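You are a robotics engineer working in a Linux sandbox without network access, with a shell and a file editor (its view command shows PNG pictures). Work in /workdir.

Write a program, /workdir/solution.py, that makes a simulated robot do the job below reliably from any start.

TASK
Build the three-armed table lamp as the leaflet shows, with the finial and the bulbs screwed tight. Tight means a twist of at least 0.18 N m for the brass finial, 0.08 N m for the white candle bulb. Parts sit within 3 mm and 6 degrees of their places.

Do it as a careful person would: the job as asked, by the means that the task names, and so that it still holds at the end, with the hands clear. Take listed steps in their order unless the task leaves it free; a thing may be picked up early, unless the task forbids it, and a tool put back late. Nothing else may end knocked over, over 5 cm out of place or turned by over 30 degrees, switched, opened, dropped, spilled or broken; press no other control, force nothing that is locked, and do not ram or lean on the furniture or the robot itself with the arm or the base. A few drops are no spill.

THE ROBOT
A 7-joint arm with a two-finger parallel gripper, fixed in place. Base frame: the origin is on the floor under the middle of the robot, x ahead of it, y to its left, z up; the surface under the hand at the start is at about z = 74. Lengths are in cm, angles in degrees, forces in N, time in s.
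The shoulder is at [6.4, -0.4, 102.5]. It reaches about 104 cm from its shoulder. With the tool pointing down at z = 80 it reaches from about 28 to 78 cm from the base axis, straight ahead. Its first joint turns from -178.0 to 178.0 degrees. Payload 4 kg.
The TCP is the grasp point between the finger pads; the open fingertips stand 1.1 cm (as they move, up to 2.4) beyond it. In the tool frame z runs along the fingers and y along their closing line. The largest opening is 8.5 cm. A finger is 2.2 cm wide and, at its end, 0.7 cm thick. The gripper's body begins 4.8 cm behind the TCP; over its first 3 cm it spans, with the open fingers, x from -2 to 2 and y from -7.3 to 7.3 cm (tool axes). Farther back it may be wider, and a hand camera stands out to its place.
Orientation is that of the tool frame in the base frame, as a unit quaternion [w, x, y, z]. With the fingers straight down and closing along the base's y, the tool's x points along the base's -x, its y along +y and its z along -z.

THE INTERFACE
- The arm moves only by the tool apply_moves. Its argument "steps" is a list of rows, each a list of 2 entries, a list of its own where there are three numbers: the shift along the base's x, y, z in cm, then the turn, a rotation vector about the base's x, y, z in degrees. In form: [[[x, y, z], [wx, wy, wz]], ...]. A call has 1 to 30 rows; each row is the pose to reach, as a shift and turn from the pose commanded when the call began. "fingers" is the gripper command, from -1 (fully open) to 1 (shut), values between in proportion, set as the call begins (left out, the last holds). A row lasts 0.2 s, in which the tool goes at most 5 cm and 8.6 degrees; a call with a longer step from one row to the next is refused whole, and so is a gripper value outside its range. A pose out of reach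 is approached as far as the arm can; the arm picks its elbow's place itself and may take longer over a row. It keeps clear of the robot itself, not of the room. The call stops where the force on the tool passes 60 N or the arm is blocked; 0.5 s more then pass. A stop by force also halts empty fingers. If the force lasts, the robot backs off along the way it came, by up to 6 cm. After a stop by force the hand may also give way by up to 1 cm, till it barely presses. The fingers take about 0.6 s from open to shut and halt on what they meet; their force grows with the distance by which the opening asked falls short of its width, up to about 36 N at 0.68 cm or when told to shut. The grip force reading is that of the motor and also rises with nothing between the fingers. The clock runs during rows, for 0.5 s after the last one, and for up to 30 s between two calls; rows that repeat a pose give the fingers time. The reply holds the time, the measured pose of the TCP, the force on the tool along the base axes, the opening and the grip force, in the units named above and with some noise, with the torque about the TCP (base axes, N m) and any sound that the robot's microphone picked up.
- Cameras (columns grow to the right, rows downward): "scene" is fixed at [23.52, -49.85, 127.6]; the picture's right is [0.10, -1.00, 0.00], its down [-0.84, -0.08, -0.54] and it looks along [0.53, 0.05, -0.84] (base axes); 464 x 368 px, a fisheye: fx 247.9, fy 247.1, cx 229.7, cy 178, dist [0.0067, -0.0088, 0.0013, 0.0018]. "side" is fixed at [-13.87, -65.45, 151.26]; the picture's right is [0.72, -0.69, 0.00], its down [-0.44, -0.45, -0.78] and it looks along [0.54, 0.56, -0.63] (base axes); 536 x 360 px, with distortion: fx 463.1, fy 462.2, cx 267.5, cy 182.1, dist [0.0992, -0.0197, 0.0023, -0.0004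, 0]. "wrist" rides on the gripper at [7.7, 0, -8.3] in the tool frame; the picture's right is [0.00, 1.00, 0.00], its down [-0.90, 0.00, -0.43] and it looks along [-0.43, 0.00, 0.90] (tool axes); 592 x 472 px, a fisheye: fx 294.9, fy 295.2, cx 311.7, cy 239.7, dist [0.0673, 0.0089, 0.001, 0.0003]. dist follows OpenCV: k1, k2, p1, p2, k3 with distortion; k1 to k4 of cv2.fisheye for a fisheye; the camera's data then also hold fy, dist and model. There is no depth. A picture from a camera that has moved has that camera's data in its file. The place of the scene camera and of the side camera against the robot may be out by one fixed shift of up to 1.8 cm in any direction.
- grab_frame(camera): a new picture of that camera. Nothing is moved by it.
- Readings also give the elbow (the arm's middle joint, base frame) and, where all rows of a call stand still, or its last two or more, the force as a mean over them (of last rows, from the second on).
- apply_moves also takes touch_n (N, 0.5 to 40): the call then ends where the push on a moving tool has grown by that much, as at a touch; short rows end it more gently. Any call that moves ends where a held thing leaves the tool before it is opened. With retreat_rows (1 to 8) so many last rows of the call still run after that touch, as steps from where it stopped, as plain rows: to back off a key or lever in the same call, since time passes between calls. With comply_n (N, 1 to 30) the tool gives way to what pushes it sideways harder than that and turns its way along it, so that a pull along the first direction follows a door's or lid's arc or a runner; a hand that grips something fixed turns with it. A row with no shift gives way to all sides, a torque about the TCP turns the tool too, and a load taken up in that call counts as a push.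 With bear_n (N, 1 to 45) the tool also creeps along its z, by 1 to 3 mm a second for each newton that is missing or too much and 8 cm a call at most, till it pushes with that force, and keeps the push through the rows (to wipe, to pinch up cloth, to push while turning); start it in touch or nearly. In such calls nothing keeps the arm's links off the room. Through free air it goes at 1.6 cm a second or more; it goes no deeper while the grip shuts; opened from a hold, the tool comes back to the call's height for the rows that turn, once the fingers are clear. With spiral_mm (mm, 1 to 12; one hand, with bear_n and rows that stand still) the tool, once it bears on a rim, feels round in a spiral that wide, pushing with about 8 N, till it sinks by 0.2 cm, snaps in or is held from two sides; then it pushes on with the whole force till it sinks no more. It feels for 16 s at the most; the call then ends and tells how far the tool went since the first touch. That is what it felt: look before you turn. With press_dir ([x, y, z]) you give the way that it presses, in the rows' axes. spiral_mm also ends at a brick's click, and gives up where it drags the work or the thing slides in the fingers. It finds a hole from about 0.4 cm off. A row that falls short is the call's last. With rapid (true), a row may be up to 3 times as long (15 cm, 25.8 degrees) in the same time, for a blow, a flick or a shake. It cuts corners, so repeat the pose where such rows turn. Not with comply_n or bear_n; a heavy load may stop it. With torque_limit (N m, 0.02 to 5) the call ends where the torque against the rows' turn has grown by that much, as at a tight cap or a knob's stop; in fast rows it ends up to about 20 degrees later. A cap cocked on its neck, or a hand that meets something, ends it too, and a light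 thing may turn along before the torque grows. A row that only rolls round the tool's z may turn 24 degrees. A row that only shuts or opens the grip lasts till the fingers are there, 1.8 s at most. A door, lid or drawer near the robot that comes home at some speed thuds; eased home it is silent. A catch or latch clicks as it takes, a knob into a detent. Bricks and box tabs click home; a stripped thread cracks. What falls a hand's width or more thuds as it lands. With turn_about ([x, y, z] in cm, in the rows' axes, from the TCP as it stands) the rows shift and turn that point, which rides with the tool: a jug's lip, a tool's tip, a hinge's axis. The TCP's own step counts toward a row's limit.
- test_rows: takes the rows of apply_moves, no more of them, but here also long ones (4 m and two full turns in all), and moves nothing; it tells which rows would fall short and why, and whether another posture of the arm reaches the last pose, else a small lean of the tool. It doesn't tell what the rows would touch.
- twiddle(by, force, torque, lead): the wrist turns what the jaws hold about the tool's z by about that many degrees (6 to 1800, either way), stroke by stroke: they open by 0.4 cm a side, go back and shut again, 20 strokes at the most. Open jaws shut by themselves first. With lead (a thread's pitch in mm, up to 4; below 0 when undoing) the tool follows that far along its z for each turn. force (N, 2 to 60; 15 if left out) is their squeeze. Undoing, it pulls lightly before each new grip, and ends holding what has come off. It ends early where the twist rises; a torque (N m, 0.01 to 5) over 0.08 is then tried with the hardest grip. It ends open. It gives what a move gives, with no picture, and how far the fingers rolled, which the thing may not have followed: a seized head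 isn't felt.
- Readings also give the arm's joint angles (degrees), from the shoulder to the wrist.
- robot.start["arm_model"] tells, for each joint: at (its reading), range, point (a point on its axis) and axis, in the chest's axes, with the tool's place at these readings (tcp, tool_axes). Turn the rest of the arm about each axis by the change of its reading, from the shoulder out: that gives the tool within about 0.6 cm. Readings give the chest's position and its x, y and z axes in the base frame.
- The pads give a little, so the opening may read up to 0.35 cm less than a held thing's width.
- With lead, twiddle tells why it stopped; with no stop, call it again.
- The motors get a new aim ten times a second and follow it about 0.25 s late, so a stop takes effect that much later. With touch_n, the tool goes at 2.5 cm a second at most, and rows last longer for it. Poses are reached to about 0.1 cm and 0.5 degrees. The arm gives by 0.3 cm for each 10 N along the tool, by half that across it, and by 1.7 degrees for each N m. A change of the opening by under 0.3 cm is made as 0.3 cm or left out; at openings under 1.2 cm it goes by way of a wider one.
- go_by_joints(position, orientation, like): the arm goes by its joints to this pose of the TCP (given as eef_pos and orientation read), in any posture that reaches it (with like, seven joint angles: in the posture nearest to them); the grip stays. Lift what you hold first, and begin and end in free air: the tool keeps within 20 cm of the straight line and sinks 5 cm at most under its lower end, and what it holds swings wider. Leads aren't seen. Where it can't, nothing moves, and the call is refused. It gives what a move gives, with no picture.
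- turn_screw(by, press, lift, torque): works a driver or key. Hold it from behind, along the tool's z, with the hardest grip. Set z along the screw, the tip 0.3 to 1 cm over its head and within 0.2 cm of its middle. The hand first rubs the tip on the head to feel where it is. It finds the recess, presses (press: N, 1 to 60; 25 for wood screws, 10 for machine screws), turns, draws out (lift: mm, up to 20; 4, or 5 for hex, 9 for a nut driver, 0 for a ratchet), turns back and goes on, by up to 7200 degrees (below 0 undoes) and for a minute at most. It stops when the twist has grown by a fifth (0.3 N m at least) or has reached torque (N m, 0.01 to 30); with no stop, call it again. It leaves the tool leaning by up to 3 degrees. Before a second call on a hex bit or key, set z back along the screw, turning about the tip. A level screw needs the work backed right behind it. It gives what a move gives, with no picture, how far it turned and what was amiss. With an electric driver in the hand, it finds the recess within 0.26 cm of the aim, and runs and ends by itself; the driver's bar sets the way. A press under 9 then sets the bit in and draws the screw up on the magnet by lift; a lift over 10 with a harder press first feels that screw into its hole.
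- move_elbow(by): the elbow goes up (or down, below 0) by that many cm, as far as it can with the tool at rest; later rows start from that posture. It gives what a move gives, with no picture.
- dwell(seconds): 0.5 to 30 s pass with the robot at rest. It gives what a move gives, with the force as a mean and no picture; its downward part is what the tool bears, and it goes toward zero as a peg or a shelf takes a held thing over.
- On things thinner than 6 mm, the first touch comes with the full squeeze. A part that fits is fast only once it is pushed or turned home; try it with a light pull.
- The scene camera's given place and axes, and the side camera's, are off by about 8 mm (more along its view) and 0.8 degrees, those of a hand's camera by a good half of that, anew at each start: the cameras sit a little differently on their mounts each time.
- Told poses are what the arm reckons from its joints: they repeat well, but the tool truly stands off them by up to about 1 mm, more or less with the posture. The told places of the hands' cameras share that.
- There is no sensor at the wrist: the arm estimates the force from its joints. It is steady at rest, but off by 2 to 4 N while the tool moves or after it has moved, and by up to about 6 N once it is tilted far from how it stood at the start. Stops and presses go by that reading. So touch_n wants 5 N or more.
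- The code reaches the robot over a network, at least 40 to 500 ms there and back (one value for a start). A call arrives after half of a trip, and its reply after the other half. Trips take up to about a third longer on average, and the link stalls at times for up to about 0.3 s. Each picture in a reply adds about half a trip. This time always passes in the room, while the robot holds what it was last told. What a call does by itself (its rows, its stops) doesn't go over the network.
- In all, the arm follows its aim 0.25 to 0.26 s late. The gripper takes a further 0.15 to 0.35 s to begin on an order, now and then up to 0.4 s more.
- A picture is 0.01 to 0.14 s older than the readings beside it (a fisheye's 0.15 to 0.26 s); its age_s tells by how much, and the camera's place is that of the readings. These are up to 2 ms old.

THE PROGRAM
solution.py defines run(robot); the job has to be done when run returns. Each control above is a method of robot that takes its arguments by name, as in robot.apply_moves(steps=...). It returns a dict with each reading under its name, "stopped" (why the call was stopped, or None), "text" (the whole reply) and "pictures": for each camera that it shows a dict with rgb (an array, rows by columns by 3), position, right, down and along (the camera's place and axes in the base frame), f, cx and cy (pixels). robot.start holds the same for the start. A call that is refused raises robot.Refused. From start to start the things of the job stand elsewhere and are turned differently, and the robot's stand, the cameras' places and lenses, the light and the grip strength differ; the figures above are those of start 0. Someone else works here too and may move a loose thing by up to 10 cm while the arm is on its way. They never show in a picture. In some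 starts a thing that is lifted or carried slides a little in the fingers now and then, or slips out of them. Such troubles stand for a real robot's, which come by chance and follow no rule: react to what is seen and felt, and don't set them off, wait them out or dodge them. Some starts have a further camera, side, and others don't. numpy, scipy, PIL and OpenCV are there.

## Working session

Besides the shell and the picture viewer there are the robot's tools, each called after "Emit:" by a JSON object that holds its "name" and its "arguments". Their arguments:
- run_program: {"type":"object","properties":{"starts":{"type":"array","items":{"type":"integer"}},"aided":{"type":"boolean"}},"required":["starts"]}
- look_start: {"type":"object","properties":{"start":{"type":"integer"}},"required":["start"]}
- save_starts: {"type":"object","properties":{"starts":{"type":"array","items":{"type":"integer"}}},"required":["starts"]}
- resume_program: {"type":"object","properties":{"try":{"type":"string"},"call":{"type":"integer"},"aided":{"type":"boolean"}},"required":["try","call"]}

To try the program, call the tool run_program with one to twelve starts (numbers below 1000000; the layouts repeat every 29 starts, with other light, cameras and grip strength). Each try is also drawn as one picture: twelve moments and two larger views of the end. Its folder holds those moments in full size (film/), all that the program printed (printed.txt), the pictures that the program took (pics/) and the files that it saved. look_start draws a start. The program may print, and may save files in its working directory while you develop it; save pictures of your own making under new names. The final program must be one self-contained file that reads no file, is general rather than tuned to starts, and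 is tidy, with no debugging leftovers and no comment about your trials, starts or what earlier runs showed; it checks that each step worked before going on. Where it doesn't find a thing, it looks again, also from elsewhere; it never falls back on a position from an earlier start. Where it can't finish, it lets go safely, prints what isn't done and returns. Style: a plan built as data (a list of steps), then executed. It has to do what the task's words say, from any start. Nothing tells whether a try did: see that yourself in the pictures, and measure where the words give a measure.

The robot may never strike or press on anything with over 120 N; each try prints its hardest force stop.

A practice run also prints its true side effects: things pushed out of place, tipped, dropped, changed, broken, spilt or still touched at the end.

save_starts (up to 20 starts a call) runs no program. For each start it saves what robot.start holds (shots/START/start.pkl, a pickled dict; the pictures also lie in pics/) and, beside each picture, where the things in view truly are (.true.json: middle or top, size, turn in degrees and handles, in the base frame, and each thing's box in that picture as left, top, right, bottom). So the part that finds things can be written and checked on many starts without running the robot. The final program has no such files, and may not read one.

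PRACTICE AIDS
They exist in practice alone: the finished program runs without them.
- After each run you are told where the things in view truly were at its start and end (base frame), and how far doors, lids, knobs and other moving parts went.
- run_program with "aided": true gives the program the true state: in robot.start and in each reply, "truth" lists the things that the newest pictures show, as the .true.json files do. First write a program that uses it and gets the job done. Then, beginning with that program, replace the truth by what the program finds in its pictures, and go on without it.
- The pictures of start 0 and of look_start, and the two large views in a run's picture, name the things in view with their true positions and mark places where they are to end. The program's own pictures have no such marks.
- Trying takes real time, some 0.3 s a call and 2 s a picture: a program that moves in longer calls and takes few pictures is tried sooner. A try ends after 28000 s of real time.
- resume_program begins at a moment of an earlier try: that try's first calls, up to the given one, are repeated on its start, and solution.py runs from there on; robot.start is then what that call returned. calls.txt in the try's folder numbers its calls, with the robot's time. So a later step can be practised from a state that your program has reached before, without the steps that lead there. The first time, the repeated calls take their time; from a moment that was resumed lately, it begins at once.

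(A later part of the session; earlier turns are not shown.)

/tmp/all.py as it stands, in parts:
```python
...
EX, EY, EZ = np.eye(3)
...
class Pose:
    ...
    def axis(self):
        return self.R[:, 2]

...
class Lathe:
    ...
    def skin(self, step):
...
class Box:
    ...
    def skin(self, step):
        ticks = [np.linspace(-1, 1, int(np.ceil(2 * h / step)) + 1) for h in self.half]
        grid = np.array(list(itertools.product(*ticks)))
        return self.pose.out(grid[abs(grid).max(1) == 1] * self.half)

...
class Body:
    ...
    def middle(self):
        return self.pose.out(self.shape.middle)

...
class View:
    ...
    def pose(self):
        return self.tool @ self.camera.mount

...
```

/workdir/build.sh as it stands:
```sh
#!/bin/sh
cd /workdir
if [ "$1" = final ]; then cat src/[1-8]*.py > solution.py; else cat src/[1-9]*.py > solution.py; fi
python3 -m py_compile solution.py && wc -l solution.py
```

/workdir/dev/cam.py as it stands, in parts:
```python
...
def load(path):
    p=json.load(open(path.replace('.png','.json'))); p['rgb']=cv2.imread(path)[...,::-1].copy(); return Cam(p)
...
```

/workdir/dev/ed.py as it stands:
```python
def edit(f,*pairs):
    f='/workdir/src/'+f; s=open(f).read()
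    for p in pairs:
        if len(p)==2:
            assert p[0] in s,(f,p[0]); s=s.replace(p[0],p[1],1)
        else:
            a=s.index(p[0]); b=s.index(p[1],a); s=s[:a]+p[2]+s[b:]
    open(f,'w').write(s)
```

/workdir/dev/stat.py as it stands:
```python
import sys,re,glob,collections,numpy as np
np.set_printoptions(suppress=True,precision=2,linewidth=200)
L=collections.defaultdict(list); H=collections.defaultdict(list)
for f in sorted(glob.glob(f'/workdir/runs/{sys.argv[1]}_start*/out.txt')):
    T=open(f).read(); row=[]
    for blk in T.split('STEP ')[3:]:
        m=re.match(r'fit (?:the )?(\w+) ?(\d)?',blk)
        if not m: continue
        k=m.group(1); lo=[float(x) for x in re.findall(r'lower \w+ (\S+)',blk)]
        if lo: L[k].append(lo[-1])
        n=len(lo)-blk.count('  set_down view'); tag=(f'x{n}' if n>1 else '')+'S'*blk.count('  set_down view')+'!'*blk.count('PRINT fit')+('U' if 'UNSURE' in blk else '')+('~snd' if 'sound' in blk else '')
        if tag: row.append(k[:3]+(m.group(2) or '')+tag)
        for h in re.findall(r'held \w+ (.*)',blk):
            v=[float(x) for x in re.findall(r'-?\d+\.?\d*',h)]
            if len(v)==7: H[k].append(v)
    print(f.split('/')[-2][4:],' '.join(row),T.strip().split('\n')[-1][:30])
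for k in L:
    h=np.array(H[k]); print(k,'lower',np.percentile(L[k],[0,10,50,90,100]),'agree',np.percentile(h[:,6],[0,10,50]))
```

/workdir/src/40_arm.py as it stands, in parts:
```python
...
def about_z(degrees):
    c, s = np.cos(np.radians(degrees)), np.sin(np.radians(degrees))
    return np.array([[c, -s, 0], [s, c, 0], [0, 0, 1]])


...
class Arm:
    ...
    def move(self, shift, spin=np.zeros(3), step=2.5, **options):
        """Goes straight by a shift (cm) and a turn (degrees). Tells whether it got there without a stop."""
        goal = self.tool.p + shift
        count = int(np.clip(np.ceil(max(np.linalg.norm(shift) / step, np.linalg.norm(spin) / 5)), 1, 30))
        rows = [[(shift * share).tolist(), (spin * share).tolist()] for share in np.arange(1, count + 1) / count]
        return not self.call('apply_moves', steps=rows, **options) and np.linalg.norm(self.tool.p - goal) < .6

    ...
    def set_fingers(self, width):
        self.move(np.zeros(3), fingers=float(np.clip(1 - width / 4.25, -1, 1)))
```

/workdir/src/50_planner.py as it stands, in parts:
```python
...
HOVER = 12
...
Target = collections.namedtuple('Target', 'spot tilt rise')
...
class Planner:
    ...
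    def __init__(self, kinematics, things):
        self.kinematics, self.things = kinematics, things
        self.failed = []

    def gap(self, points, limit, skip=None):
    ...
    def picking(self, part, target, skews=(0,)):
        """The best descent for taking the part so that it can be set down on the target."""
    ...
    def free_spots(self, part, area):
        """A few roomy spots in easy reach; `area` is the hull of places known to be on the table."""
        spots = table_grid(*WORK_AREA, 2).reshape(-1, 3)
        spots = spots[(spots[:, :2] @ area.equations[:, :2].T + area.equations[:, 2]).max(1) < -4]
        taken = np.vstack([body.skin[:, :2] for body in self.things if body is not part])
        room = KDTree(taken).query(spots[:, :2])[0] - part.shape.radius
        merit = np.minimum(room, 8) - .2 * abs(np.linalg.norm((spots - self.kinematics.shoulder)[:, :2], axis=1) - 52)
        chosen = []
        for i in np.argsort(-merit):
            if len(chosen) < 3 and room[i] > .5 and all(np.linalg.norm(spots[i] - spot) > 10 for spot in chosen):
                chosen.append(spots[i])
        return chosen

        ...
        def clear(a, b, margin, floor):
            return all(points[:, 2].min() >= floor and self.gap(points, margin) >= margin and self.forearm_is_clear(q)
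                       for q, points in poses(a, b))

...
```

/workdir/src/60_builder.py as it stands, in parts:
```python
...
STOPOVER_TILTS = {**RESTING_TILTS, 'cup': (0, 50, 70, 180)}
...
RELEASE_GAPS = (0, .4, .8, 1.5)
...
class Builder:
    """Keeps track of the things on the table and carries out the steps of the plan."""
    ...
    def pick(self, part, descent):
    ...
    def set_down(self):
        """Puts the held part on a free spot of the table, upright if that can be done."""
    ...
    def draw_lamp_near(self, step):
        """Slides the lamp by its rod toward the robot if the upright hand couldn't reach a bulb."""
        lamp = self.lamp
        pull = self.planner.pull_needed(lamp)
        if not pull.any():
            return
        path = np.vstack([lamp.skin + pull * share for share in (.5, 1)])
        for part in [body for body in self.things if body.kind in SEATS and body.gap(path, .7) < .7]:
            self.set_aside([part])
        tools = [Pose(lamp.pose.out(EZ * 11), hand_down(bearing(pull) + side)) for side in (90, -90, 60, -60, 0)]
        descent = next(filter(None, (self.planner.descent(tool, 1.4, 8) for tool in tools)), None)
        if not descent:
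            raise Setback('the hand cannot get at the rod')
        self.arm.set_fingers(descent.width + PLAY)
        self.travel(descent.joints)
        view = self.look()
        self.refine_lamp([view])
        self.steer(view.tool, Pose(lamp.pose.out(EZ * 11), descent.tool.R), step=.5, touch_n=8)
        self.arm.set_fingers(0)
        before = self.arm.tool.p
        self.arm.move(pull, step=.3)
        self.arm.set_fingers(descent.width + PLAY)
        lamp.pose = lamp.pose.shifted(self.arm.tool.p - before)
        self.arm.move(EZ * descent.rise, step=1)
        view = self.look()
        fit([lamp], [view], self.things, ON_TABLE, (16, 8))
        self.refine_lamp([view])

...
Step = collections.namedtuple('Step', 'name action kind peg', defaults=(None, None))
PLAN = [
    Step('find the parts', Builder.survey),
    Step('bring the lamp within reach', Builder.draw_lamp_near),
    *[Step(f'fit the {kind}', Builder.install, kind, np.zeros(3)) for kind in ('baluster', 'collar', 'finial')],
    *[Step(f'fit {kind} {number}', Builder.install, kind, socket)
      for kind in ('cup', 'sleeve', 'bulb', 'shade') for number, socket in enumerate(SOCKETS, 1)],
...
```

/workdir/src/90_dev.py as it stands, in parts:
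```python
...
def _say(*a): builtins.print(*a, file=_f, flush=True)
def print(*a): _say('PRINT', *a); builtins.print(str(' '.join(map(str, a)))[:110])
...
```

```bash
cd /workdir/dev && python3 - <<'E'
from ed import edit
edit('50_planner.py',
("        self.failed = []\n","        self.failed, self.reserved = [], np.zeros((0, 3))\n"),
("taken = np.vstack([body.skin[:, :2] for body in self.things if body is not part])","taken = np.vstack([self.reserved, *[body.skin for body in self.things if body is not part]])[:, :2]"))
edit('60_builder.py',
("        path = np.vstack([lamp.skin + pull","        path = self.planner.reserved = np.vstack([lamp.skin + pull"))
E
cd /workdir; cat > dev/exp_drop2.py <<'E'


_done = set()
def _mess(kind, tilt):
    def act(b, step):
        global RELEASE_GAPS
        if b.held: b.set_down()
        if step.name in _done: return
        P = sorted([p for p in b.things if p.kind == kind and p.pose.axis[2] > .9], key=lambda p: abs(np.linalg.norm(p.middle[:2]) - 58))
        for gap, part in itertools.product((0, 1, 2, 3.5, 5, 8), P):
            for spot in b.planner.free_spots(part, b.table_area)[:2]:
                d = b.planner.picking(part, Target(spot + EZ * gap, tilt, HOVER))
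                if d:
                    b.pick(part, d); _done.add(step.name); _say('MESS', kind, tilt, gap)
                    old = STOPOVER_TILTS[kind], RELEASE_GAPS; STOPOVER_TILTS[kind] = (tilt,); RELEASE_GAPS = (gap, gap + 1, gap + 3)
                    try: b.set_down()
                    finally: STOPOVER_TILTS[kind], RELEASE_GAPS = old; b.put_down.clear()
                    return
        _say('MESS', kind, tilt, 'impossible')
    return Step(f'mess {kind} {tilt}', act)
_drops = {}
_line_up = Builder.line_up
def _lu(self, step):
    if step.name in _drops:
        d = _drops.pop(step.name); _say('MESS drop', step.name, d)
        self.arm.move(about_z(d[1]) @ EX * d[0] + EZ); self.arm.set_fingers(self.arm.width + 1.5); self.arm.set_fingers(0)
    return _line_up(self, step)
Builder.line_up = _lu
_run2 = run
def run(robot):
    rng = np.random.default_rng(int(abs(robot.start['pictures']['scene']['position'][0]) * 100))
    v = rng.integers(2)
    _say('VARIANT', v)
    if v: PLAN[2:2] = [_mess('cup', 140), _mess('sleeve', 90)]
    else:
        for i in rng.choice(np.arange(2, 17), 4, replace=False): _drops[PLAN[i].name] = (rng.uniform(2, 7), rng.uniform(0, 360))
    _run2(robot)
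E
python3 - <<'E'
import pickle,numpy as np
for s in range(29):
    st=pickle.load(open(f'/workdir/shots/{s}/start.pkl','rb'))
    rng=np.random.default_rng(int(abs(st['pictures']['scene']['position'][0])*100)); v=rng.integers(2)
    print(s,'mess' if v else sorted(rng.choice(np.arange(2,17),4,replace=False).tolist()),end='; ')
E
cp dev/exp_drop2.py src/95_exp.py; ./build.sh; rm src/95_exp.py
```

```text
0 mess; 1 mess; 2 [3, 8, 9, 14]; 3 [2, 4, 15, 16]; 4 mess; 5 [2, 9, 11, 16]; 6 [2, 3, 12, 16]; 7 [7, 11, 12, 16]; 8 [2, 7, 12, 14]; 9 [5, 6, 8, 15]; 10 mess; 11 mess; 12 mess; 13 [5, 6, 14, 16]; 14 mess; 15 mess; 16 [4, 12, 13, 16]; 17 mess; 18 [4, 8, 9, 15]; 19 mess; 20 mess; 21 mess; 22 mess; 23 mess; 24 mess; 25 [3, 12, 14, 15]; 26 mess; 27 [4, 6, 12, 14]; 28 [3, 4, 8, 10]; 1552 solution.py
```

Emit:
{"name": "run_program", "arguments": {"starts": [13,16,18,25,27,28,15,19,21,22,23,24], "aided": true}}

```text
start 13: the simulator could not run this start; take another

start 16: the program ran to its end; ended at 3161 s after 1305 calls; force stops 0; side effects: none; picture: runs/025_start16/film.png
truly, at the start (base frame, cm): cream lamp base middle [64.9, -5.1, 81.1], turned -93.0 degrees; blue china baluster middle [46.3, -37.2, 77.2], turned -45.0 degrees; brass collar middle [51.4, -8.9, 74.6], turned -144.0 degrees; brass shade cup middle [47.4, -1.0, 74.7], turned 51.0 degrees; cream candle sleeve middle [41.6, -26.6, 75.9], turned 177.0 degrees; pink tulip shade middle [52.8, 17.3, 78.9], turned -179.0 degrees; brass shade cup middle [76.1, 40.9, 74.7], turned 153.0 degrees; cream candle sleeve middle [75.3, -23.1, 75.9], turned -29.0 degrees; pink tulip shade middle [68.2, 20.9, 78.9], turned 65.0 degrees; brass shade cup middle [55.9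, 26.4, 74.7], turned 132.0 degrees; cream candle sleeve middle [45.6, -13.0, 75.9], turned -2.0 degrees; pink tulip shade middle [50.9, 41.6, 78.9], turned -106.0 degrees; brass finial middle [47.2, -21.7, 75.4], turned -69.0 degrees; white candle bulb middle [80.7, -38.2, 75.6], turned 6.0 degrees; white candle bulb middle [56.1, -47.7, 75.6], turned 71.0 degrees; white candle bulb middle [58.3, -23.2, 75.6], turned -11.0 degrees
truly, at the end (base frame, cm): cream lamp base middle [64.9, -5.1, 81.1], turned -93.0 degrees; blue china baluster middle [63.6, -5.0, 82.7], turned 1.0 degrees; brass collar middle [63.6, -5.0, 86.5], turned -142.0 degrees; brass shade cup middle [60.0, 1.8, 80.7], turned 37.0 degrees; cream candle sleeve middle [59.4, -11.6, 82.4], turned -155.0 degrees; pink tulip shade middle [52.8, 17.3, 78.9], turned -179.0 degrees; brass shade cup middle [71.4, -5.4, 80.7], turned 18.0 degrees; cream candle sleeve middle [71.4, -5.4, 82.4], turned -42.0 degrees; pink tulip shade middle [68.2, 20.9, 78.9], turned 65.0 degrees; brass shade cup middle [59.4, -11.6, 80.7], turned 115.0 degrees; cream candle sleeve middle [60.0, 1.8, 82.4], turned 15.0 degrees; pink tulip shade middle [50.9, 41.6, 78.9], turned -106.0 degrees; brass finial middle [63.6, -5.1, 89.2], turned 71.0 degrees; white candle bulb middle [62.2, -14.3, 75.8], turned 7.0 degrees; white candle bulb middle [59.4, -11.7, 87.0], turned -44.0 degrees; white candle bulb middle [60.0, 1.8, 87.0], turned 103.0 degrees
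fit the finial: the finial has slipped out of the fingers
fit bulb 2: the bulb has slipped out of the fingers
fit bulb 3: the bulb has slipped out of the fingers
fit bulb 3: the bulb is not where it should be
fit bulb 3: the bulb is not on its seat
fit bulb 3: the bulb is not where it should be
fit bulb 3: the bulb is not where it should be
fit bulb 3: the bulb is not where it should be
fit bulb 3: the bulb is not on its seat
fit bulb 3: a straight move ended early: stopped in row 3: the force on the tool changed by as much as was ask
Not done: fit bulb 3, fit shade 1, fit shade 2, fit shade 3, stand clear

start 18: the program ran to its end; ended at 2711 s after 961 calls; force stops 0; side effects: none; picture: runs/025_start18/film.png
truly, at the start (base frame, cm): cream lamp base middle [65.8, 4.3, 81.1], turned 160.0 degrees; blue china baluster middle [69.7, -19.5, 77.2], turned 9.0 degrees; brass collar middle [66.8, -13.5, 74.6], turned 14.0 degrees; brass shade cup middle [60.7, 34.6, 74.7], turned -143.0 degrees; cream candle sleeve middle [51.2, -4.9, 75.9], turned -58.0 degrees; pink tulip shade middle [53.0, 23.2, 78.9], turned -98.0 degrees; brass shade cup middle [63.4, 25.4, 74.7], turned -92.0 degrees; cream candle sleeve middle [75.3, -43.9, 75.9], turned 32.0 degrees; pink tulip shade middle [44.1, 30.9, 78.9], turned -173.0 degrees; brass shade cup middle [46.0, 12.9, 74.7], turned 78.0 degrees; cream candle sleeve middle [51.9, -10.2, 75.9], turned 91.0 degrees; pink tulip shade middle [49.5, 3.8, 78.9], turned -47.0 degrees; brass finial middle [51.1, -20.8, 75.4], turned 101.0 degrees; white candle bulb middle [74.9, -32.4, 75.6], turned 157.0 degrees; white candle bulb middle [43.7, -18.6, 75.6], turned 143.0 degrees; white candle bulb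 middle [52.9, -41.7, 75.6], turned -119.0 degrees
truly, at the end (base frame, cm): cream lamp base middle [65.8, 4.3, 81.1], turned 158.0 degrees; blue china baluster middle [66.3, 5.5, 82.7], turned 18.0 degrees; brass collar middle [66.3, 5.5, 86.5], turned 34.0 degrees; brass shade cup middle [61.5, 11.6, 80.7], turned -176.0 degrees; cream candle sleeve middle [61.4, 11.6, 82.4], turned -15.0 degrees; pink tulip shade middle [61.4, 11.7, 85.4], turned -113.0 degrees; brass shade cup middle [74.0, 6.7, 80.7], turned -93.0 degrees; cream candle sleeve middle [63.4, -1.8, 82.4], turned 16.0 degrees; pink tulip shade middle [63.3, -1.6, 85.4], turned 172.0 degrees; brass shade cup middle [63.4, -1.7, 80.7], turned 111.0 degrees; cream candle sleeve middle [74.0, 6.7, 82.4], turned 29.0 degrees; pink tulip shade middle [74.0, 6.6, 85.4], turned 103.0 degrees; brass finial middle [66.3, 5.5, 89.2], turned -174.0 degrees; white candle bulb middle [74.0, 6.6, 87.0], turned 71.0 degrees; white candle bulb middle [63.4, -1.7, 87.0], turned -117.0 degrees; white candle bulb middle [61.4, 11.6, 87.0], turned 107.0 degrees
fit the collar: the fingers closed to 0.0 cm on the collar
fit the finial: the finial has slipped out of the fingers
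fit sleeve 1: the sleeve has slipped out of the fingers
fit sleeve 2: the sleeve has slipped out of the fingers
fit shade 2: the shade has slipped out of the fingers
The lamp is built.

start 25: the program ran to its end; ended at 1700 s after 701 calls; force stops 0; side effects: none; picture: runs/025_start25/film.png
truly, at the start (base frame, cm): cream lamp base middle [64.3, 10.0, 81.1], turned -90.0 degrees; blue china baluster middle [51.5, 14.2, 77.2], turned -91.0 degrees; brass collar middle [48.8, -10.0, 74.6], turned 95.0 degrees; brass shade cup middle [58.0, 25.4, 74.7], turned -121.0 degrees; cream candle sleeve middle [54.1, -15.1, 75.9], turned -49.0 degrees; pink tulip shade middle [49.5, -1.2, 78.9], turned 108.0 degrees; brass shade cup middle [47.1, 24.3, 74.7], turned 7.0 degrees; cream candle sleeve middle [55.5, -21.1, 75.9], turned 118.0 degrees; pink tulip shade middle [68.7, 26.3, 78.9], turned 80.0 degrees; brass shade cup middle [66.9, 36.6, 74.7], turned -41.0 degrees; cream candle sleeve middle [75.8, -17.4, 75.9], turned 81.0 degrees; pink tulip shade middle [51.1, 37.4, 78.9], turned -147.0 degrees; brass finial middle [62.4, -4.4, 75.4], turned -1.0 degrees; white candle bulb middle [71.7, -16.3, 75.6], turned -14.0 degrees; white candle bulb middle [51.2, -33.1, 75.6], turned -87.0 degrees; white candle bulb middle [79.2, -28.4, 75.6], turned -116.0 degrees
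truly, at the end (base frame, cm): cream lamp base middle [64.3, 10.0, 81.1], turned -90.0 degrees; blue china baluster middle [63.0, 10.0, 82.7], turned -121.0 degrees; brass collar middle [58.2, 6.7, 75.7], turned 159.0 degrees; brass shade cup middle [58.0, 25.4, 74.7], turned -121.0 degrees; cream candle sleeve middle [54.1, -15.1, 75.9], turned -49.0 degrees; pink tulip shade middle [49.5, -1.2, 78.9], turned 108.0 degrees; brass shade cup middle [47.1, 24.3, 74.7], turned 7.0 degrees; cream candle sleeve middle [55.5, -21.1, 75.9], turned 118.0 degrees; pink tulip shade middle [68.7, 26.3, 78.9], turned 80.0 degrees; brass shade cup middle [66.9, 36.6, 74.7], turned -41.0 degrees; cream candle sleeve middle [75.8, -17.4, 75.9], turned 81.0 degrees; pink tulip shade middle [51.1, 37.4, 78.9], turned -147.0 degrees; brass finial middle [62.4, -4.4, 75.4], turned -1.0 degrees; white candle bulb middle [71.7, -16.3, 75.6], turned -14.0 degrees; white candle bulb middle [51.2, -33.1, 75.6], turned -87.0 degrees; white candle bulb middle [79.2, -28.4, 75.6], turned -116.0 degrees
fit the collar: the collar has slipped out of the fingers
fit the collar: no collar was found
fit the collar: no collar was found
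fit the collar: no collar was found
fit the collar: no collar was found
fit the collar: no collar was found
fit the collar: no collar was found
fit the collar: no collar was found
Not done: fit the collar, fit the finial, fit cup 1, fit cup 2, fit cup 3, fit sleeve 1, fit sleeve 2, fit sle

start 27: the program did not end by itself; ended at 51 s after 33 calls; force stops 0; side effects: none; picture: runs/025_start27/film.png
truly, at the start (base frame, cm): cream lamp base middle [62.3, -7.0, 81.1], turned 94.0 degrees; blue china baluster middle [68.3, -47.0, 77.2], turned -69.0 degrees; brass collar middle [48.3, -1.0, 74.6], turned 34.0 degrees; brass shade cup middle [53.3, 7.7, 74.7], turned -113.0 degrees; cream candle sleeve middle [41.2, -39.4, 75.9], turned -37.0 degrees; pink tulip shade middle [67.9, 11.7, 78.9], turned -150.0 degrees; brass shade cup middle [38.8, 34.1, 74.7], turned -156.0 degrees; cream candle sleeve middle [79.4, -36.8, 75.9], turned -141.0 degrees; pink tulip shade middle [63.6, 25.5, 78.9], turned 8.0 degrees; brass shade cup middle [43.1, 7.5, 74.7], turned 39.0 degrees; cream candle sleeve middle [49.0, -12.6, 75.9], turned 87.0 degrees; pink tulip shade middle [50.6, 22.6, 78.9], turned -63.0 degrees; brass finial middle [39.6, -26.6, 75.4], turned -150.0 degrees; white candle bulb middle [71.4, -26.0, 75.6], turned -70.0 degrees; white candle bulb middle [41.7, -53.1, 75.6], turned 74.0 degrees; white candle bulb middle [38.7, -46.2, 75.6], turned 47.0 degrees
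truly, at the end (base frame, cm): cream lamp base middle [62.3, -7.0, 81.1], turned 94.0 degrees; blue china baluster middle [68.3, -47.0, 77.2], turned -69.0 degrees; brass collar middle [48.3, -1.0, 74.6], turned 34.0 degrees; brass shade cup middle [53.3, 7.7, 74.7], turned -113.0 degrees; cream candle sleeve middle [41.2, -39.4, 75.9], turned -37.0 degrees; pink tulip shade middle [67.9, 11.7, 78.9], turned -150.0 degrees; brass shade cup middle [38.8, 34.1, 74.7], turned -156.0 degrees; cream candle sleeve middle [79.4, -36.8, 75.9], turned -141.0 degrees; pink tulip shade middle [63.6, 25.5, 78.9], turned 8.0 degrees; brass shade cup middle [43.1, 7.5, 74.7], turned 39.0 degrees; cream candle sleeve middle [49.0, -12.6, 75.9], turned 87.0 degrees; pink tulip shade middle [50.6, 22.6, 78.9], turned -63.0 degrees; brass finial middle [39.6, -26.6, 75.4], turned -150.0 degrees; white candle bulb middle [71.4, -26.0, 75.6], turned -70.0 degrees; white candle bulb middle [41.7, -53.1, 75.6], turned 74.0 degrees; white candle bulb middle [38.7, -46.2, 75.6], turned 47.0 degrees

start 28: the program ran to its end; ended at 2923 s after 1167 calls; force stops 0; side effects: none; picture: runs/025_start28/film.png
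truly, at the start (base frame, cm): cream lamp base middle [52.1, 6.7, 81.1], turned 177.0 degrees; blue china baluster middle [43.8, -29.4, 77.2], turned 115.0 degrees; brass collar middle [51.4, -12.7, 74.6], turned -40.0 degrees; brass shade cup middle [51.3, 21.3, 74.7], turned -145.0 degrees; cream candle sleeve middle [70.3, -24.6, 75.9], turned 168.0 degrees; pink tulip shade middle [48.0, 41.9, 78.9], turned -162.0 degrees; brass shade cup middle [65.1, 21.3, 74.7], turned -131.0 degrees; cream candle sleeve middle [69.7, -37.5, 75.9], turned 29.0 degrees; pink tulip shade middle [67.6, 10.6, 78.9], turned 120.0 degrees; brass shade cup middle [62.7, 30.8, 74.7], turned -29.0 degrees; cream candle sleeve middle [37.8, -21.6, 75.9], turned -54.0 degrees; pink tulip shade middle [40.9, 31.5, 78.9], turned -32.0 degrees; brass finial middle [62.7, -16.1, 75.4], turned 105.0 degrees; white candle bulb middle [68.3, -33.4, 75.6], turned -105.0 degrees; white candle bulb middle [40.2, -15.5, 75.6], turned -108.0 degrees; white candle bulb middle [45.4, -38.0, 75.6], turned 114.0 degrees
truly, at the end (base frame, cm): cream lamp base middle [52.1, 6.7, 81.1], turned 176.0 degrees; blue china baluster middle [52.2, 8.1, 82.7], turned 159.0 degrees; brass collar middle [52.2, 8.1, 86.5], turned -10.0 degrees; brass shade cup middle [51.7, 0.2, 80.7], turned -143.0 degrees; cream candle sleeve middle [59.2, 11.5, 82.4], turned -133.0 degrees; pink tulip shade middle [48.0, 41.9, 78.9], turned -162.0 degrees; brass shade cup middle [45.7, 12.4, 80.7], turned -161.0 degrees; cream candle sleeve middle [45.7, 12.4, 82.4], turned 104.0 degrees; pink tulip shade middle [67.6, 10.6, 78.9], turned 120.0 degrees; brass shade cup middle [59.2, 11.5, 80.7], turned -74.0 degrees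; cream candle sleeve middle [99.6, 41.4, 75.3], turned -26.0 degrees; pink tulip shade middle [40.9, 31.5, 78.9], turned -32.0 degrees; brass finial middle [52.2, 8.0, 89.2], turned -31.0 degrees; white candle bulb middle [68.3, -33.4, 75.6], turned -105.0 degrees; white candle bulb middle [40.2, -15.5, 75.6], turned -108.0 degrees; white candle bulb middle [45.4, -38.0, 75.6], turned 114.0 degrees
fit the collar: the collar has slipped out of the fingers
fit the finial: the finial has slipped out of the fingers
fit cup 3: a straight move ended early: stopped in row 5: the held thing left the tool; the commanded pose is 
fit sleeve 1: the sleeve has slipped out of the fingers
fit sleeve 3: no sleeve was found
fit sleeve 3: no sleeve was found
fit sleeve 3: no sleeve was found
fit sleeve 3: no sleeve was found
fit sleeve 3: no sleeve was found
fit sleeve 3: no sleeve was found
fit sleeve 3: no sleeve was found
fit sleeve 3: no sleeve was found
Not done: fit sleeve 3, fit bulb 1, fit bulb 2, fit bulb 3, fit shade 1, fit shade 2, fit shade 3, stand clear

start 15: the program ran to its end; ended at 1907 s after 672 calls; force stops 0; side effects: none; picture: runs/025_start15/film.png
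truly, at the start (base frame, cm): cream lamp base middle [54.3, -5.0, 81.1], turned -90.0 degrees; blue china baluster middle [68.7, -43.8, 77.2], turned 100.0 degrees; brass collar middle [41.2, -24.2, 74.6], turned -145.0 degrees; brass shade cup middle [34.7, 17.5, 74.7], turned 116.0 degrees; cream candle sleeve middle [38.3, -1.6, 75.9], turned -10.0 degrees; pink tulip shade middle [44.9, 11.5, 78.9], turned -180.0 degrees; brass shade cup middle [68.7, 30.8, 74.7], turned -14.0 degrees; cream candle sleeve middle [56.1, -19.1, 75.9], turned 98.0 degrees; pink tulip shade middle [47.9, 35.8, 78.9], turned -165.0 degrees; brass shade cup middle [50.3, 25.7, 74.7], turned 1.0 degrees; cream candle sleeve middle [36.3, -16.2, 75.9], turned 56.0 degrees; pink tulip shade middle [55.4, 13.6, 78.9], turned -34.0 degrees; brass finial middle [37.6, -31.6, 75.4], turned 112.0 degrees; white candle bulb middle [46.8, -20.7, 75.6], turned 161.0 degrees; white candle bulb middle [59.9, -18.4, 75.6], turned 164.0 degrees; white candle bulb middle [38.4, -40.8, 75.6], turned 79.0 degrees
truly, at the end (base frame, cm): cream lamp base middle [54.4, -5.0, 81.1], turned -89.0 degrees; blue china baluster middle [53.1, -5.0, 82.7], turned 161.0 degrees; brass collar middle [53.1, -5.0, 86.5], turned -114.0 degrees; brass shade cup middle [49.1, 1.7, 80.7], turned 72.0 degrees; cream candle sleeve middle [49.1, 1.7, 82.4], turned 4.0 degrees; pink tulip shade middle [49.1, 1.8, 85.4], turned 166.0 degrees; brass shade cup middle [49.3, -11.8, 80.7], turned -28.0 degrees; cream candle sleeve middle [49.3, -11.8, 82.4], turned -179.0 degrees; pink tulip shade middle [49.4, -11.7, 85.4], turned 135.0 degrees; brass shade cup middle [60.9, -4.9, 80.7], turned -12.0 degrees; cream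 candle sleeve middle [60.9, -4.9, 82.4], turned 87.0 degrees; pink tulip shade middle [60.9, -4.9, 85.4], turned -49.0 degrees; brass finial middle [53.1, -5.0, 89.2], turned 65.0 degrees; white candle bulb middle [49.2, -11.8, 87.1], turned -137.0 degrees; white candle bulb middle [49.1, 1.7, 87.1], turned 67.0 degrees; white candle bulb middle [60.9, -4.9, 87.0], turned -115.0 degrees
The lamp is built.

start 19: the program ran to its end; ended at 2016 s after 711 calls; force stops 0; side effects: none; picture: runs/025_start19/film.png
truly, at the start (base frame, cm): cream lamp base middle [54.3, 10.0, 81.1], turned -90.0 degrees; blue china baluster middle [38.1, 18.7, 77.2], turned 78.0 degrees; brass collar middle [33.5, 8.1, 74.6], turned 175.0 degrees; brass shade cup middle [39.3, 48.5, 74.7], turned 82.0 degrees; cream candle sleeve middle [45.6, 22.7, 75.9], turned -112.0 degrees; pink tulip shade middle [53.2, 28.9, 78.9], turned 112.0 degrees; brass shade cup middle [48.5, 42.6, 74.7], turned -177.0 degrees; cream candle sleeve middle [67.1, -10.4, 75.9], turned -179.0 degrees; pink tulip shade middle [48.4, 53.7, 78.9], turned 168.0 degrees; brass shade cup middle [35.8, 28.4, 74.7], turned 121.0 degrees; cream candle sleeve middle [30.8, -31.0, 75.9], turned -79.0 degrees; pink tulip shade middle [65.4, 50.3, 78.9], turned -35.0 degrees; brass finial middle [30.8, -6.9, 75.4], turned 63.0 degrees; white candle bulb middle [59.0, -3.3, 75.6], turned -117.0 degrees; white candle bulb middle [31.9, -20.3, 75.6], turned 91.0 degrees; white candle bulb middle [40.6, -9.5, 75.6], turned 45.0 degrees
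truly, at the end (base frame, cm): cream lamp base middle [54.3, 9.9, 81.1], turned -89.0 degrees; blue china baluster middle [53.0, 9.9, 82.7], turned 76.0 degrees; brass collar middle [53.1, 10.0, 86.5], turned 175.0 degrees; brass shade cup middle [49.1, 3.1, 80.7], turned 22.0 degrees; cream candle sleeve middle [49.2, 3.1, 82.4], turned -113.0 degrees; pink tulip shade middle [60.8, 10.1, 85.4], turned 96.0 degrees; brass shade cup middle [60.8, 10.0, 80.7], turned -176.0 degrees; cream candle sleeve middle [60.9, 10.0, 82.4], turned -163.0 degrees; pink tulip shade middle [49.0, 16.8, 85.4], turned 139.0 degrees; brass shade cup middle [49.0, 16.7, 80.7], turned 61.0 degrees; cream candle sleeve middle [49.1, 16.7, 82.4], turned -34.0 degrees; pink tulip shade middle [49.1, 3.3, 85.4], turned -80.0 degrees; brass finial middle [53.0, 9.9, 89.2], turned -79.0 degrees; white candle bulb middle [49.2, 3.1, 87.0], turned -123.0 degrees; white candle bulb middle [60.8, 10.0, 87.0], turned -116.0 degrees; white candle bulb middle [49.1, 16.6, 87.0], turned 123.0 degrees
fit the baluster: the baluster is not where it should be
The lamp is built.

start 21: the program ran to its end; ended at 3384 s after 1254 calls; force stops 0; side effects: none; picture: runs/025_start21/film.png
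truly, at the start (base frame, cm): cream lamp base middle [66.8, -6.1, 81.1], turned -98.0 degrees; blue china baluster middle [52.7, -18.6, 77.2], turned 32.0 degrees; brass collar middle [82.5, -30.3, 74.6], turned 14.0 degrees; brass shade cup middle [72.5, 14.1, 74.7], turned 140.0 degrees; cream candle sleeve middle [73.7, -18.6, 75.9], turned -9.0 degrees; pink tulip shade middle [44.4, -1.6, 78.9], turned 124.0 degrees; brass shade cup middle [62.0, 14.7, 74.7], turned 47.0 degrees; cream candle sleeve middle [49.0, -29.5, 75.9], turned 169.0 degrees; pink tulip shade middle [42.7, 9.1, 78.9], turned -162.0 degrees; brass shade cup middle [68.4, 27.6, 74.7], turned 155.0 degrees; cream candle sleeve middle [64.4, -19.7, 75.9], turned 109.0 degrees; pink tulip shade middle [62.4, 40.1, 78.9], turned -130.0 degrees; brass finial middle [51.0, -40.1, 75.4], turned -19.0 degrees; white candle bulb middle [49.7, -12.0, 75.6], turned -101.0 degrees; white candle bulb middle [42.5, -38.7, 75.6], turned 138.0 degrees; white candle bulb middle [45.6, -50.1, 75.6], turned 71.0 degrees
truly, at the end (base frame, cm): cream lamp base middle [66.8, -6.2, 81.1], turned -99.0 degrees; blue china baluster middle [65.5, -6.0, 82.7], turned 43.0 degrees; brass collar middle [65.5, -6.0, 86.5], turned 43.0 degrees; brass shade cup middle [60.6, -12.1, 80.7], turned 126.0 degrees; cream candle sleeve middle [60.6, -12.1, 82.4], turned -10.0 degrees; pink tulip shade middle [60.7, -12.1, 85.4], turned 109.0 degrees; brass shade cup middle [62.7, 1.2, 80.7], turned 2.0 degrees; cream candle sleeve middle [73.2, -7.3, 82.4], turned 71.0 degrees; pink tulip shade middle [62.8, 1.2, 85.4], turned -177.0 degrees; brass shade cup middle [73.3, -7.2, 80.7], turned 97.0 degrees; cream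 candle sleeve middle [62.7, 1.2, 82.4], turned 155.0 degrees; pink tulip shade middle [73.3, -7.2, 85.4], turned -175.0 degrees; brass finial middle [65.5, -6.0, 89.2], turned 127.0 degrees; white candle bulb middle [60.6, -12.1, 87.0], turned -147.0 degrees; white candle bulb middle [62.7, 1.3, 87.0], turned 132.0 degrees; white candle bulb middle [73.2, -7.2, 87.1], turned -126.0 degrees
mess sleeve 90: the fingers closed to 0.0 cm on the sleeve
fit the finial: a straight move ended early: stopped in row 9: the held thing left the tool; the commanded pos
fit the finial: the finial took a twist of only 0.22 N m
fit the finial: the finial took a twist of only 0.20 N m
fit the finial: the finial took a twist of only 0.22 N m
fit the finial: the finial took a twist of only 0.22 N m
fit cup 3: a straight move ended early: stopped in row 8: the held thing left the tool; the commanded pose is 
The lamp is built.

start 22: the program ran to its end; ended at 1889 s after 682 calls; force stops 0; side effects: none; picture: runs/025_start22/film.png
truly, at the start (base frame, cm): cream lamp base middle [59.4, 10.9, 81.1], turned 86.0 degrees; blue china baluster middle [45.5, -8.2, 77.2], turned -121.0 degrees; brass collar middle [60.3, -2.4, 74.6], turned -49.0 degrees; brass shade cup middle [46.5, 34.7, 74.7], turned 125.0 degrees; cream candle sleeve middle [52.2, -24.7, 75.9], turned 120.0 degrees; pink tulip shade middle [50.5, 58.2, 78.9], turned 24.0 degrees; brass shade cup middle [57.7, 39.1, 74.7], turned 109.0 degrees; cream candle sleeve middle [67.0, -23.9, 75.9], turned 88.0 degrees; pink tulip shade middle [63.2, 26.1, 78.9], turned -59.0 degrees; brass shade cup middle [41.7, 25.1, 74.7], turned 85.0 degrees; cream candle sleeve middle [38.5, -4.3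, 75.9], turned -162.0 degrees; pink tulip shade middle [41.8, 15.4, 78.9], turned 13.0 degrees; brass finial middle [42.1, 4.5, 75.4], turned 1.0 degrees; white candle bulb middle [78.6, -22.9, 75.6], turned 126.0 degrees; white candle bulb middle [69.1, -17.7, 75.6], turned -88.0 degrees; white candle bulb middle [39.5, -24.3, 75.6], turned 177.0 degrees
truly, at the end (base frame, cm): cream lamp base middle [59.4, 11.0, 81.1], turned 86.0 degrees; blue china baluster middle [60.6, 10.9, 82.7], turned -93.0 degrees; brass collar middle [60.6, 10.9, 86.5], turned -19.0 degrees; brass shade cup middle [52.9, 11.5, 80.7], turned 125.0 degrees; cream candle sleeve middle [65.1, 17.3, 82.4], turned -9.0 degrees; pink tulip shade middle [64.9, 17.5, 85.4], turned -22.0 degrees; brass shade cup middle [64.0, 3.9, 80.7], turned 63.0 degrees; cream candle sleeve middle [52.9, 11.5, 82.4], turned 146.0 degrees; pink tulip shade middle [64.0, 3.9, 85.4], turned -88.0 degrees; brass shade cup middle [65.0, 17.4, 80.7], turned 53.0 degrees; cream candle sleeve middle [64.0, 3.9, 82.4], turned -162.0 degrees; pink tulip shade middle [52.7, 11.5, 85.4], turned -1.0 degrees; brass finial middle [60.6, 10.9, 89.2], turned -116.0 degrees; white candle bulb middle [65.0, 17.3, 87.0], turned 124.0 degrees; white candle bulb middle [64.0, 3.8, 87.0], turned -131.0 degrees; white candle bulb middle [52.9, 11.5, 87.1], turned -145.0 degrees
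fit the collar: the collar is not where it should be
The lamp is built.

start 23: the program did not end by itself; ended at 53 s after 34 calls; force stops 0; side effects: none; picture: runs/025_start23/film.png
truly, at the start (base frame, cm): cream lamp base middle [58.8, 12.5, 81.1], turned 103.0 degrees; blue china baluster middle [37.0, -5.9, 77.2], turned -116.0 degrees; brass collar middle [58.6, -2.5, 74.6], turned 178.0 degrees; brass shade cup middle [75.5, 48.6, 74.7], turned 138.0 degrees; cream candle sleeve middle [43.0, 2.0, 75.9], turned -66.0 degrees; pink tulip shade middle [52.0, 31.1, 78.9], turned -91.0 degrees; brass shade cup middle [43.6, 32.2, 74.7], turned -17.0 degrees; cream candle sleeve middle [33.1, -14.5, 75.9], turned -97.0 degrees; pink tulip shade middle [41.4, 15.7, 78.9], turned -60.0 degrees; brass shade cup middle [64.1, 34.1, 74.7], turned -82.0 degrees; cream candle sleeve middle [42.0, -31.0, 75.9], turned 84.0 degrees; pink tulip shade middle [50.6, 54.7, 78.9], turned 81.0 degrees; brass finial middle [47.9, -15.5, 75.4], turned 178.0 degrees; white candle bulb middle [58.0, -33.4, 75.6], turned 93.0 degrees; white candle bulb middle [80.2, -15.3, 75.6], turned -41.0 degrees; white candle bulb middle [45.6, -19.9, 75.6], turned 65.0 degrees
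truly, at the end (base frame, cm): cream lamp base middle [58.8, 12.5, 81.1], turned 103.0 degrees; blue china baluster middle [37.0, -5.9, 77.2], turned -116.0 degrees; brass collar middle [58.6, -2.5, 74.6], turned 178.0 degrees; brass shade cup middle [75.5, 48.6, 74.7], turned 138.0 degrees; cream candle sleeve middle [43.0, 2.0, 75.9], turned -66.0 degrees; pink tulip shade middle [52.0, 31.1, 78.9], turned -91.0 degrees; brass shade cup middle [43.6, 32.2, 74.7], turned -17.0 degrees; cream candle sleeve middle [33.1, -14.5, 75.9], turned -97.0 degrees; pink tulip shade middle [41.4, 15.7, 78.9], turned -60.0 degrees; brass shade cup middle [64.1, 34.1, 74.7], turned -82.0 degrees; cream candle sleeve middle [42.0, -31.0, 75.9], turned 84.0 degrees; pink tulip shade middle [50.6, 54.7, 78.9], turned 81.0 degrees; brass finial middle [47.9, -15.5, 75.4], turned 178.0 degrees; white candle bulb middle [58.0, -33.4, 75.6], turned 93.0 degrees; white candle bulb middle [80.2, -15.3, 75.6], turned -41.0 degrees; white candle bulb middle [45.6, -19.9, 75.6], turned 65.0 degrees

start 24: the program ran to its end; ended at 2107 s after 765 calls; force stops 0; side effects: none; picture: runs/025_start24/film.png
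truly, at the start (base frame, cm): cream lamp base middle [53.1, -7.8, 81.1], turned -90.0 degrees; blue china baluster middle [52.6, -54.3, 77.2], turned -146.0 degrees; brass collar middle [33.3, -3.6, 74.6], turned 81.0 degrees; brass shade cup middle [57.6, 7.5, 74.7], turned -84.0 degrees; cream candle sleeve middle [65.1, -19.4, 75.9], turned -129.0 degrees; pink tulip shade middle [45.4, 14.7, 78.9], turned 130.0 degrees; brass shade cup middle [34.6, 28.3, 74.7], turned -165.0 degrees; cream candle sleeve middle [49.1, -20.1, 75.9], turned -22.0 degrees; pink tulip shade middle [43.7, 31.4, 78.9], turned -22.0 degrees; brass shade cup middle [59.2, 28.3, 74.7], turned -76.0 degrees; cream candle sleeve middle [44.9, -29.9, 75.9], turned -94.0 degrees; pink tulip shade middle [35.6, 7.4, 78.9], turned 43.0 degrees; brass finial middle [37.6, -21.1, 75.4], turned 38.0 degrees; white candle bulb middle [38.3, -50.6, 75.6], turned 143.0 degrees; white candle bulb middle [40.6, -39.2, 75.6], turned 121.0 degrees; white candle bulb middle [34.4, -29.4, 75.6], turned 137.0 degrees
truly, at the end (base frame, cm): cream lamp base middle [53.2, -7.8, 81.1], turned -88.0 degrees; blue china baluster middle [51.9, -7.9, 82.7], turned -99.0 degrees; brass collar middle [51.9, -7.8, 86.5], turned 97.0 degrees; brass shade cup middle [47.7, -1.2, 80.7], turned -112.0 degrees; cream candle sleeve middle [59.7, -7.5, 82.4], turned -112.0 degrees; pink tulip shade middle [47.6, -1.2, 85.4], turned 115.0 degrees; brass shade cup middle [48.2, -14.8, 80.7], turned 152.0 degrees; cream candle sleeve middle [47.7, -1.2, 82.4], turned 11.0 degrees; pink tulip shade middle [59.7, -7.5, 85.4], turned -67.0 degrees; brass shade cup middle [59.7, -7.5, 80.7], turned -146.0 degrees;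 cream candle sleeve middle [48.3, -14.7, 82.4], turned -56.0 degrees; pink tulip shade middle [48.2, -14.7, 85.4], turned 14.0 degrees; brass finial middle [51.9, -7.9, 89.2], turned 67.0 degrees; white candle bulb middle [47.7, -1.3, 87.0], turned 93.0 degrees; white candle bulb middle [59.7, -7.5, 87.1], turned -114.0 degrees; white candle bulb middle [48.3, -14.8, 87.0], turned -132.0 degrees
fit the baluster: the baluster is not where it should be
The lamp is built.
```

```bash
cd /workdir; for s in 27 23; do cat runs/025_start$s/printed.txt; tail -2 runs/025_start$s/out.txt | cut -c1-200; tail -2 runs/025_start$s/calls.txt; done; ls runs/025_start13; cat /sys/fs/cgroup/memory.events /sys/fs/cgroup/memory.peak 2>&1; dmesg 2>/dev/null | tail -5; free -m; df -h /workdir | tail -1; python3 dev/stat.py 025; grep -h "MESS" runs/025_start{15,19,21,22,24}/out.txt; cat dev/t3.py
```

```text
   c28 go_by 45.0 [60.78, 4.84, 105.92]  F [0.5, -1.1, -2.3] w 8.51 j [5, 34, 0, 57, 0, 89, -90]  
   c31 go_by 48.9 [53.66, 27.53, 105.94]  F [1.8, -0.1, 0.7] w 8.51 j [30, 34, 0, 56, 0, 90, -90]  
32 50.1 s dwell
33 50.3 s grab_frame
   c29 go_by 47.5 [60.74, 4.82, 105.96]  F [-1.1, 0.4, 1.7] w 8.53 j [5, 34, 0, 57, 0, 90, -90]  
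   c32 go_by 51.2 [53.61, 27.46, 105.97]  F [0.8, -1.1, 0.4] w 8.53 j [30, 34, 1, 57, 0, 89, -90]  
33 52.5 s dwell
34 52.7 s grab_frame
log.pkl
out.txt
pics
printed.txt
solution.py
cat: /sys/fs/cgroup/memory.events: No such file or directory
cat: /sys/fs/cgroup/memory.peak: No such file or directory
               total        used        free      shared  buff/cache   available
Mem:            3984         365        3426          13         423        3619
Swap:              0           0           0
/dev/vda        252G  5.5G   76G   7% /
start13 cup1! cup2! cup3!    c459 go_by 1342.4 [65.18, -
start15 sle3S bul2S bul3S END 2666 153
start16 balx7 fin! sle1x2 bul1S bul2S! bul3x8SSSSSSSS!!!!!!!!U END 3425 228
start18 col! finSSS!U cup1x2 sle1! sle2! sle3S bul3S sha2! sha3S END 3154 208
start19 bal! finSU sle3S bul3S END 2718 167
start21 finS!!!!!U cup3! sle3x2S bul1SSSU bul3S END 3992 223
start22 col! sle3S bul1x2 bul3S END 2685 158
start23     c32 go_by 51.2 [53.61, 27.4
start24 bal! cup3x2 sle2x2 sle3x2S bul1x2 bul2SSU bul3SSU END 2872 192
start25 col!!!!!!!! END 2239 371
start27     c31 go_by 48.9 [53.66, 27.5
start28 colx2! fin! cup3! sle1x2! sle3!!!!!!!! END 4142 1450
baluster lower [-0.07 -0.04  0.06  0.1   0.14] agree [0.58 0.63 0.81]
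collar lower [-0.04 -0.02 -0.01  0.05  0.05] agree [0.7  0.77 0.88]
finial lower [-0.15 -0.14  0.01  0.07  0.15] agree [0.24 0.37 0.48]
cup lower [-0.11 -0.08  0.    0.05  0.16] agree [0.58 0.7  0.81]
sleeve lower [-0.03  0.    0.03  0.16  0.32] agree [0.49 0.55 0.7 ]
bulb lower [-0.38  0.07  0.15  0.25  0.28] agree [0.14 0.25 0.44]
shade lower [-0.13 -0.07  0.    0.04  0.08] agree [0.37 0.44 0.8 ]
MESS cup 140 impossible
MESS sleeve 90 1
MESS cup 140 impossible
MESS sleeve 90 1
MESS cup 140 impossible
MESS sleeve 90 1
MESS cup 140 impossible
MESS sleeve 90 1
MESS cup 140 impossible
MESS sleeve 90 1
import sys; sys.path.insert(0,'/workdir/dev')
from lib import *
for s in map(int,sys.argv[1:]):
    st,cam,V,T=load11(s); V=V[:10]; t=time.time()
    B=[find_lamp(SHAPES['base'],V)]
    B+=find(collections.Counter(COUNTS)-collections.Counter(['base']),V,B)
    miss=[t for t in T if not any(b.kind==kind_of(t) and np.linalg.norm(b.middle-t['centre'])<(.4 if b.kind!='base' else 3.2) and abs(angle_between(b.pose.axis,EZ)-t['tilt'])<8 for b in B)]
    print(s,len(B),min((round(agreement(b,V,B)[0],2),b.kind) for b in B),round(time.time()-t,1),flush=True)
    if miss: print('   MISS',[(t['name'],t['centre']) for t in miss],[(b.kind,b.middle,b.pose.axis) for b in B if b.kind in [kind_of(t) for t in miss]])
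    pickle.dump((cam.mount.p,cam.mount.R,[(b.kind,b.pose.p,b.pose.R) for b in B]),open(f'dev/world{s}.pkl','wb'))
```

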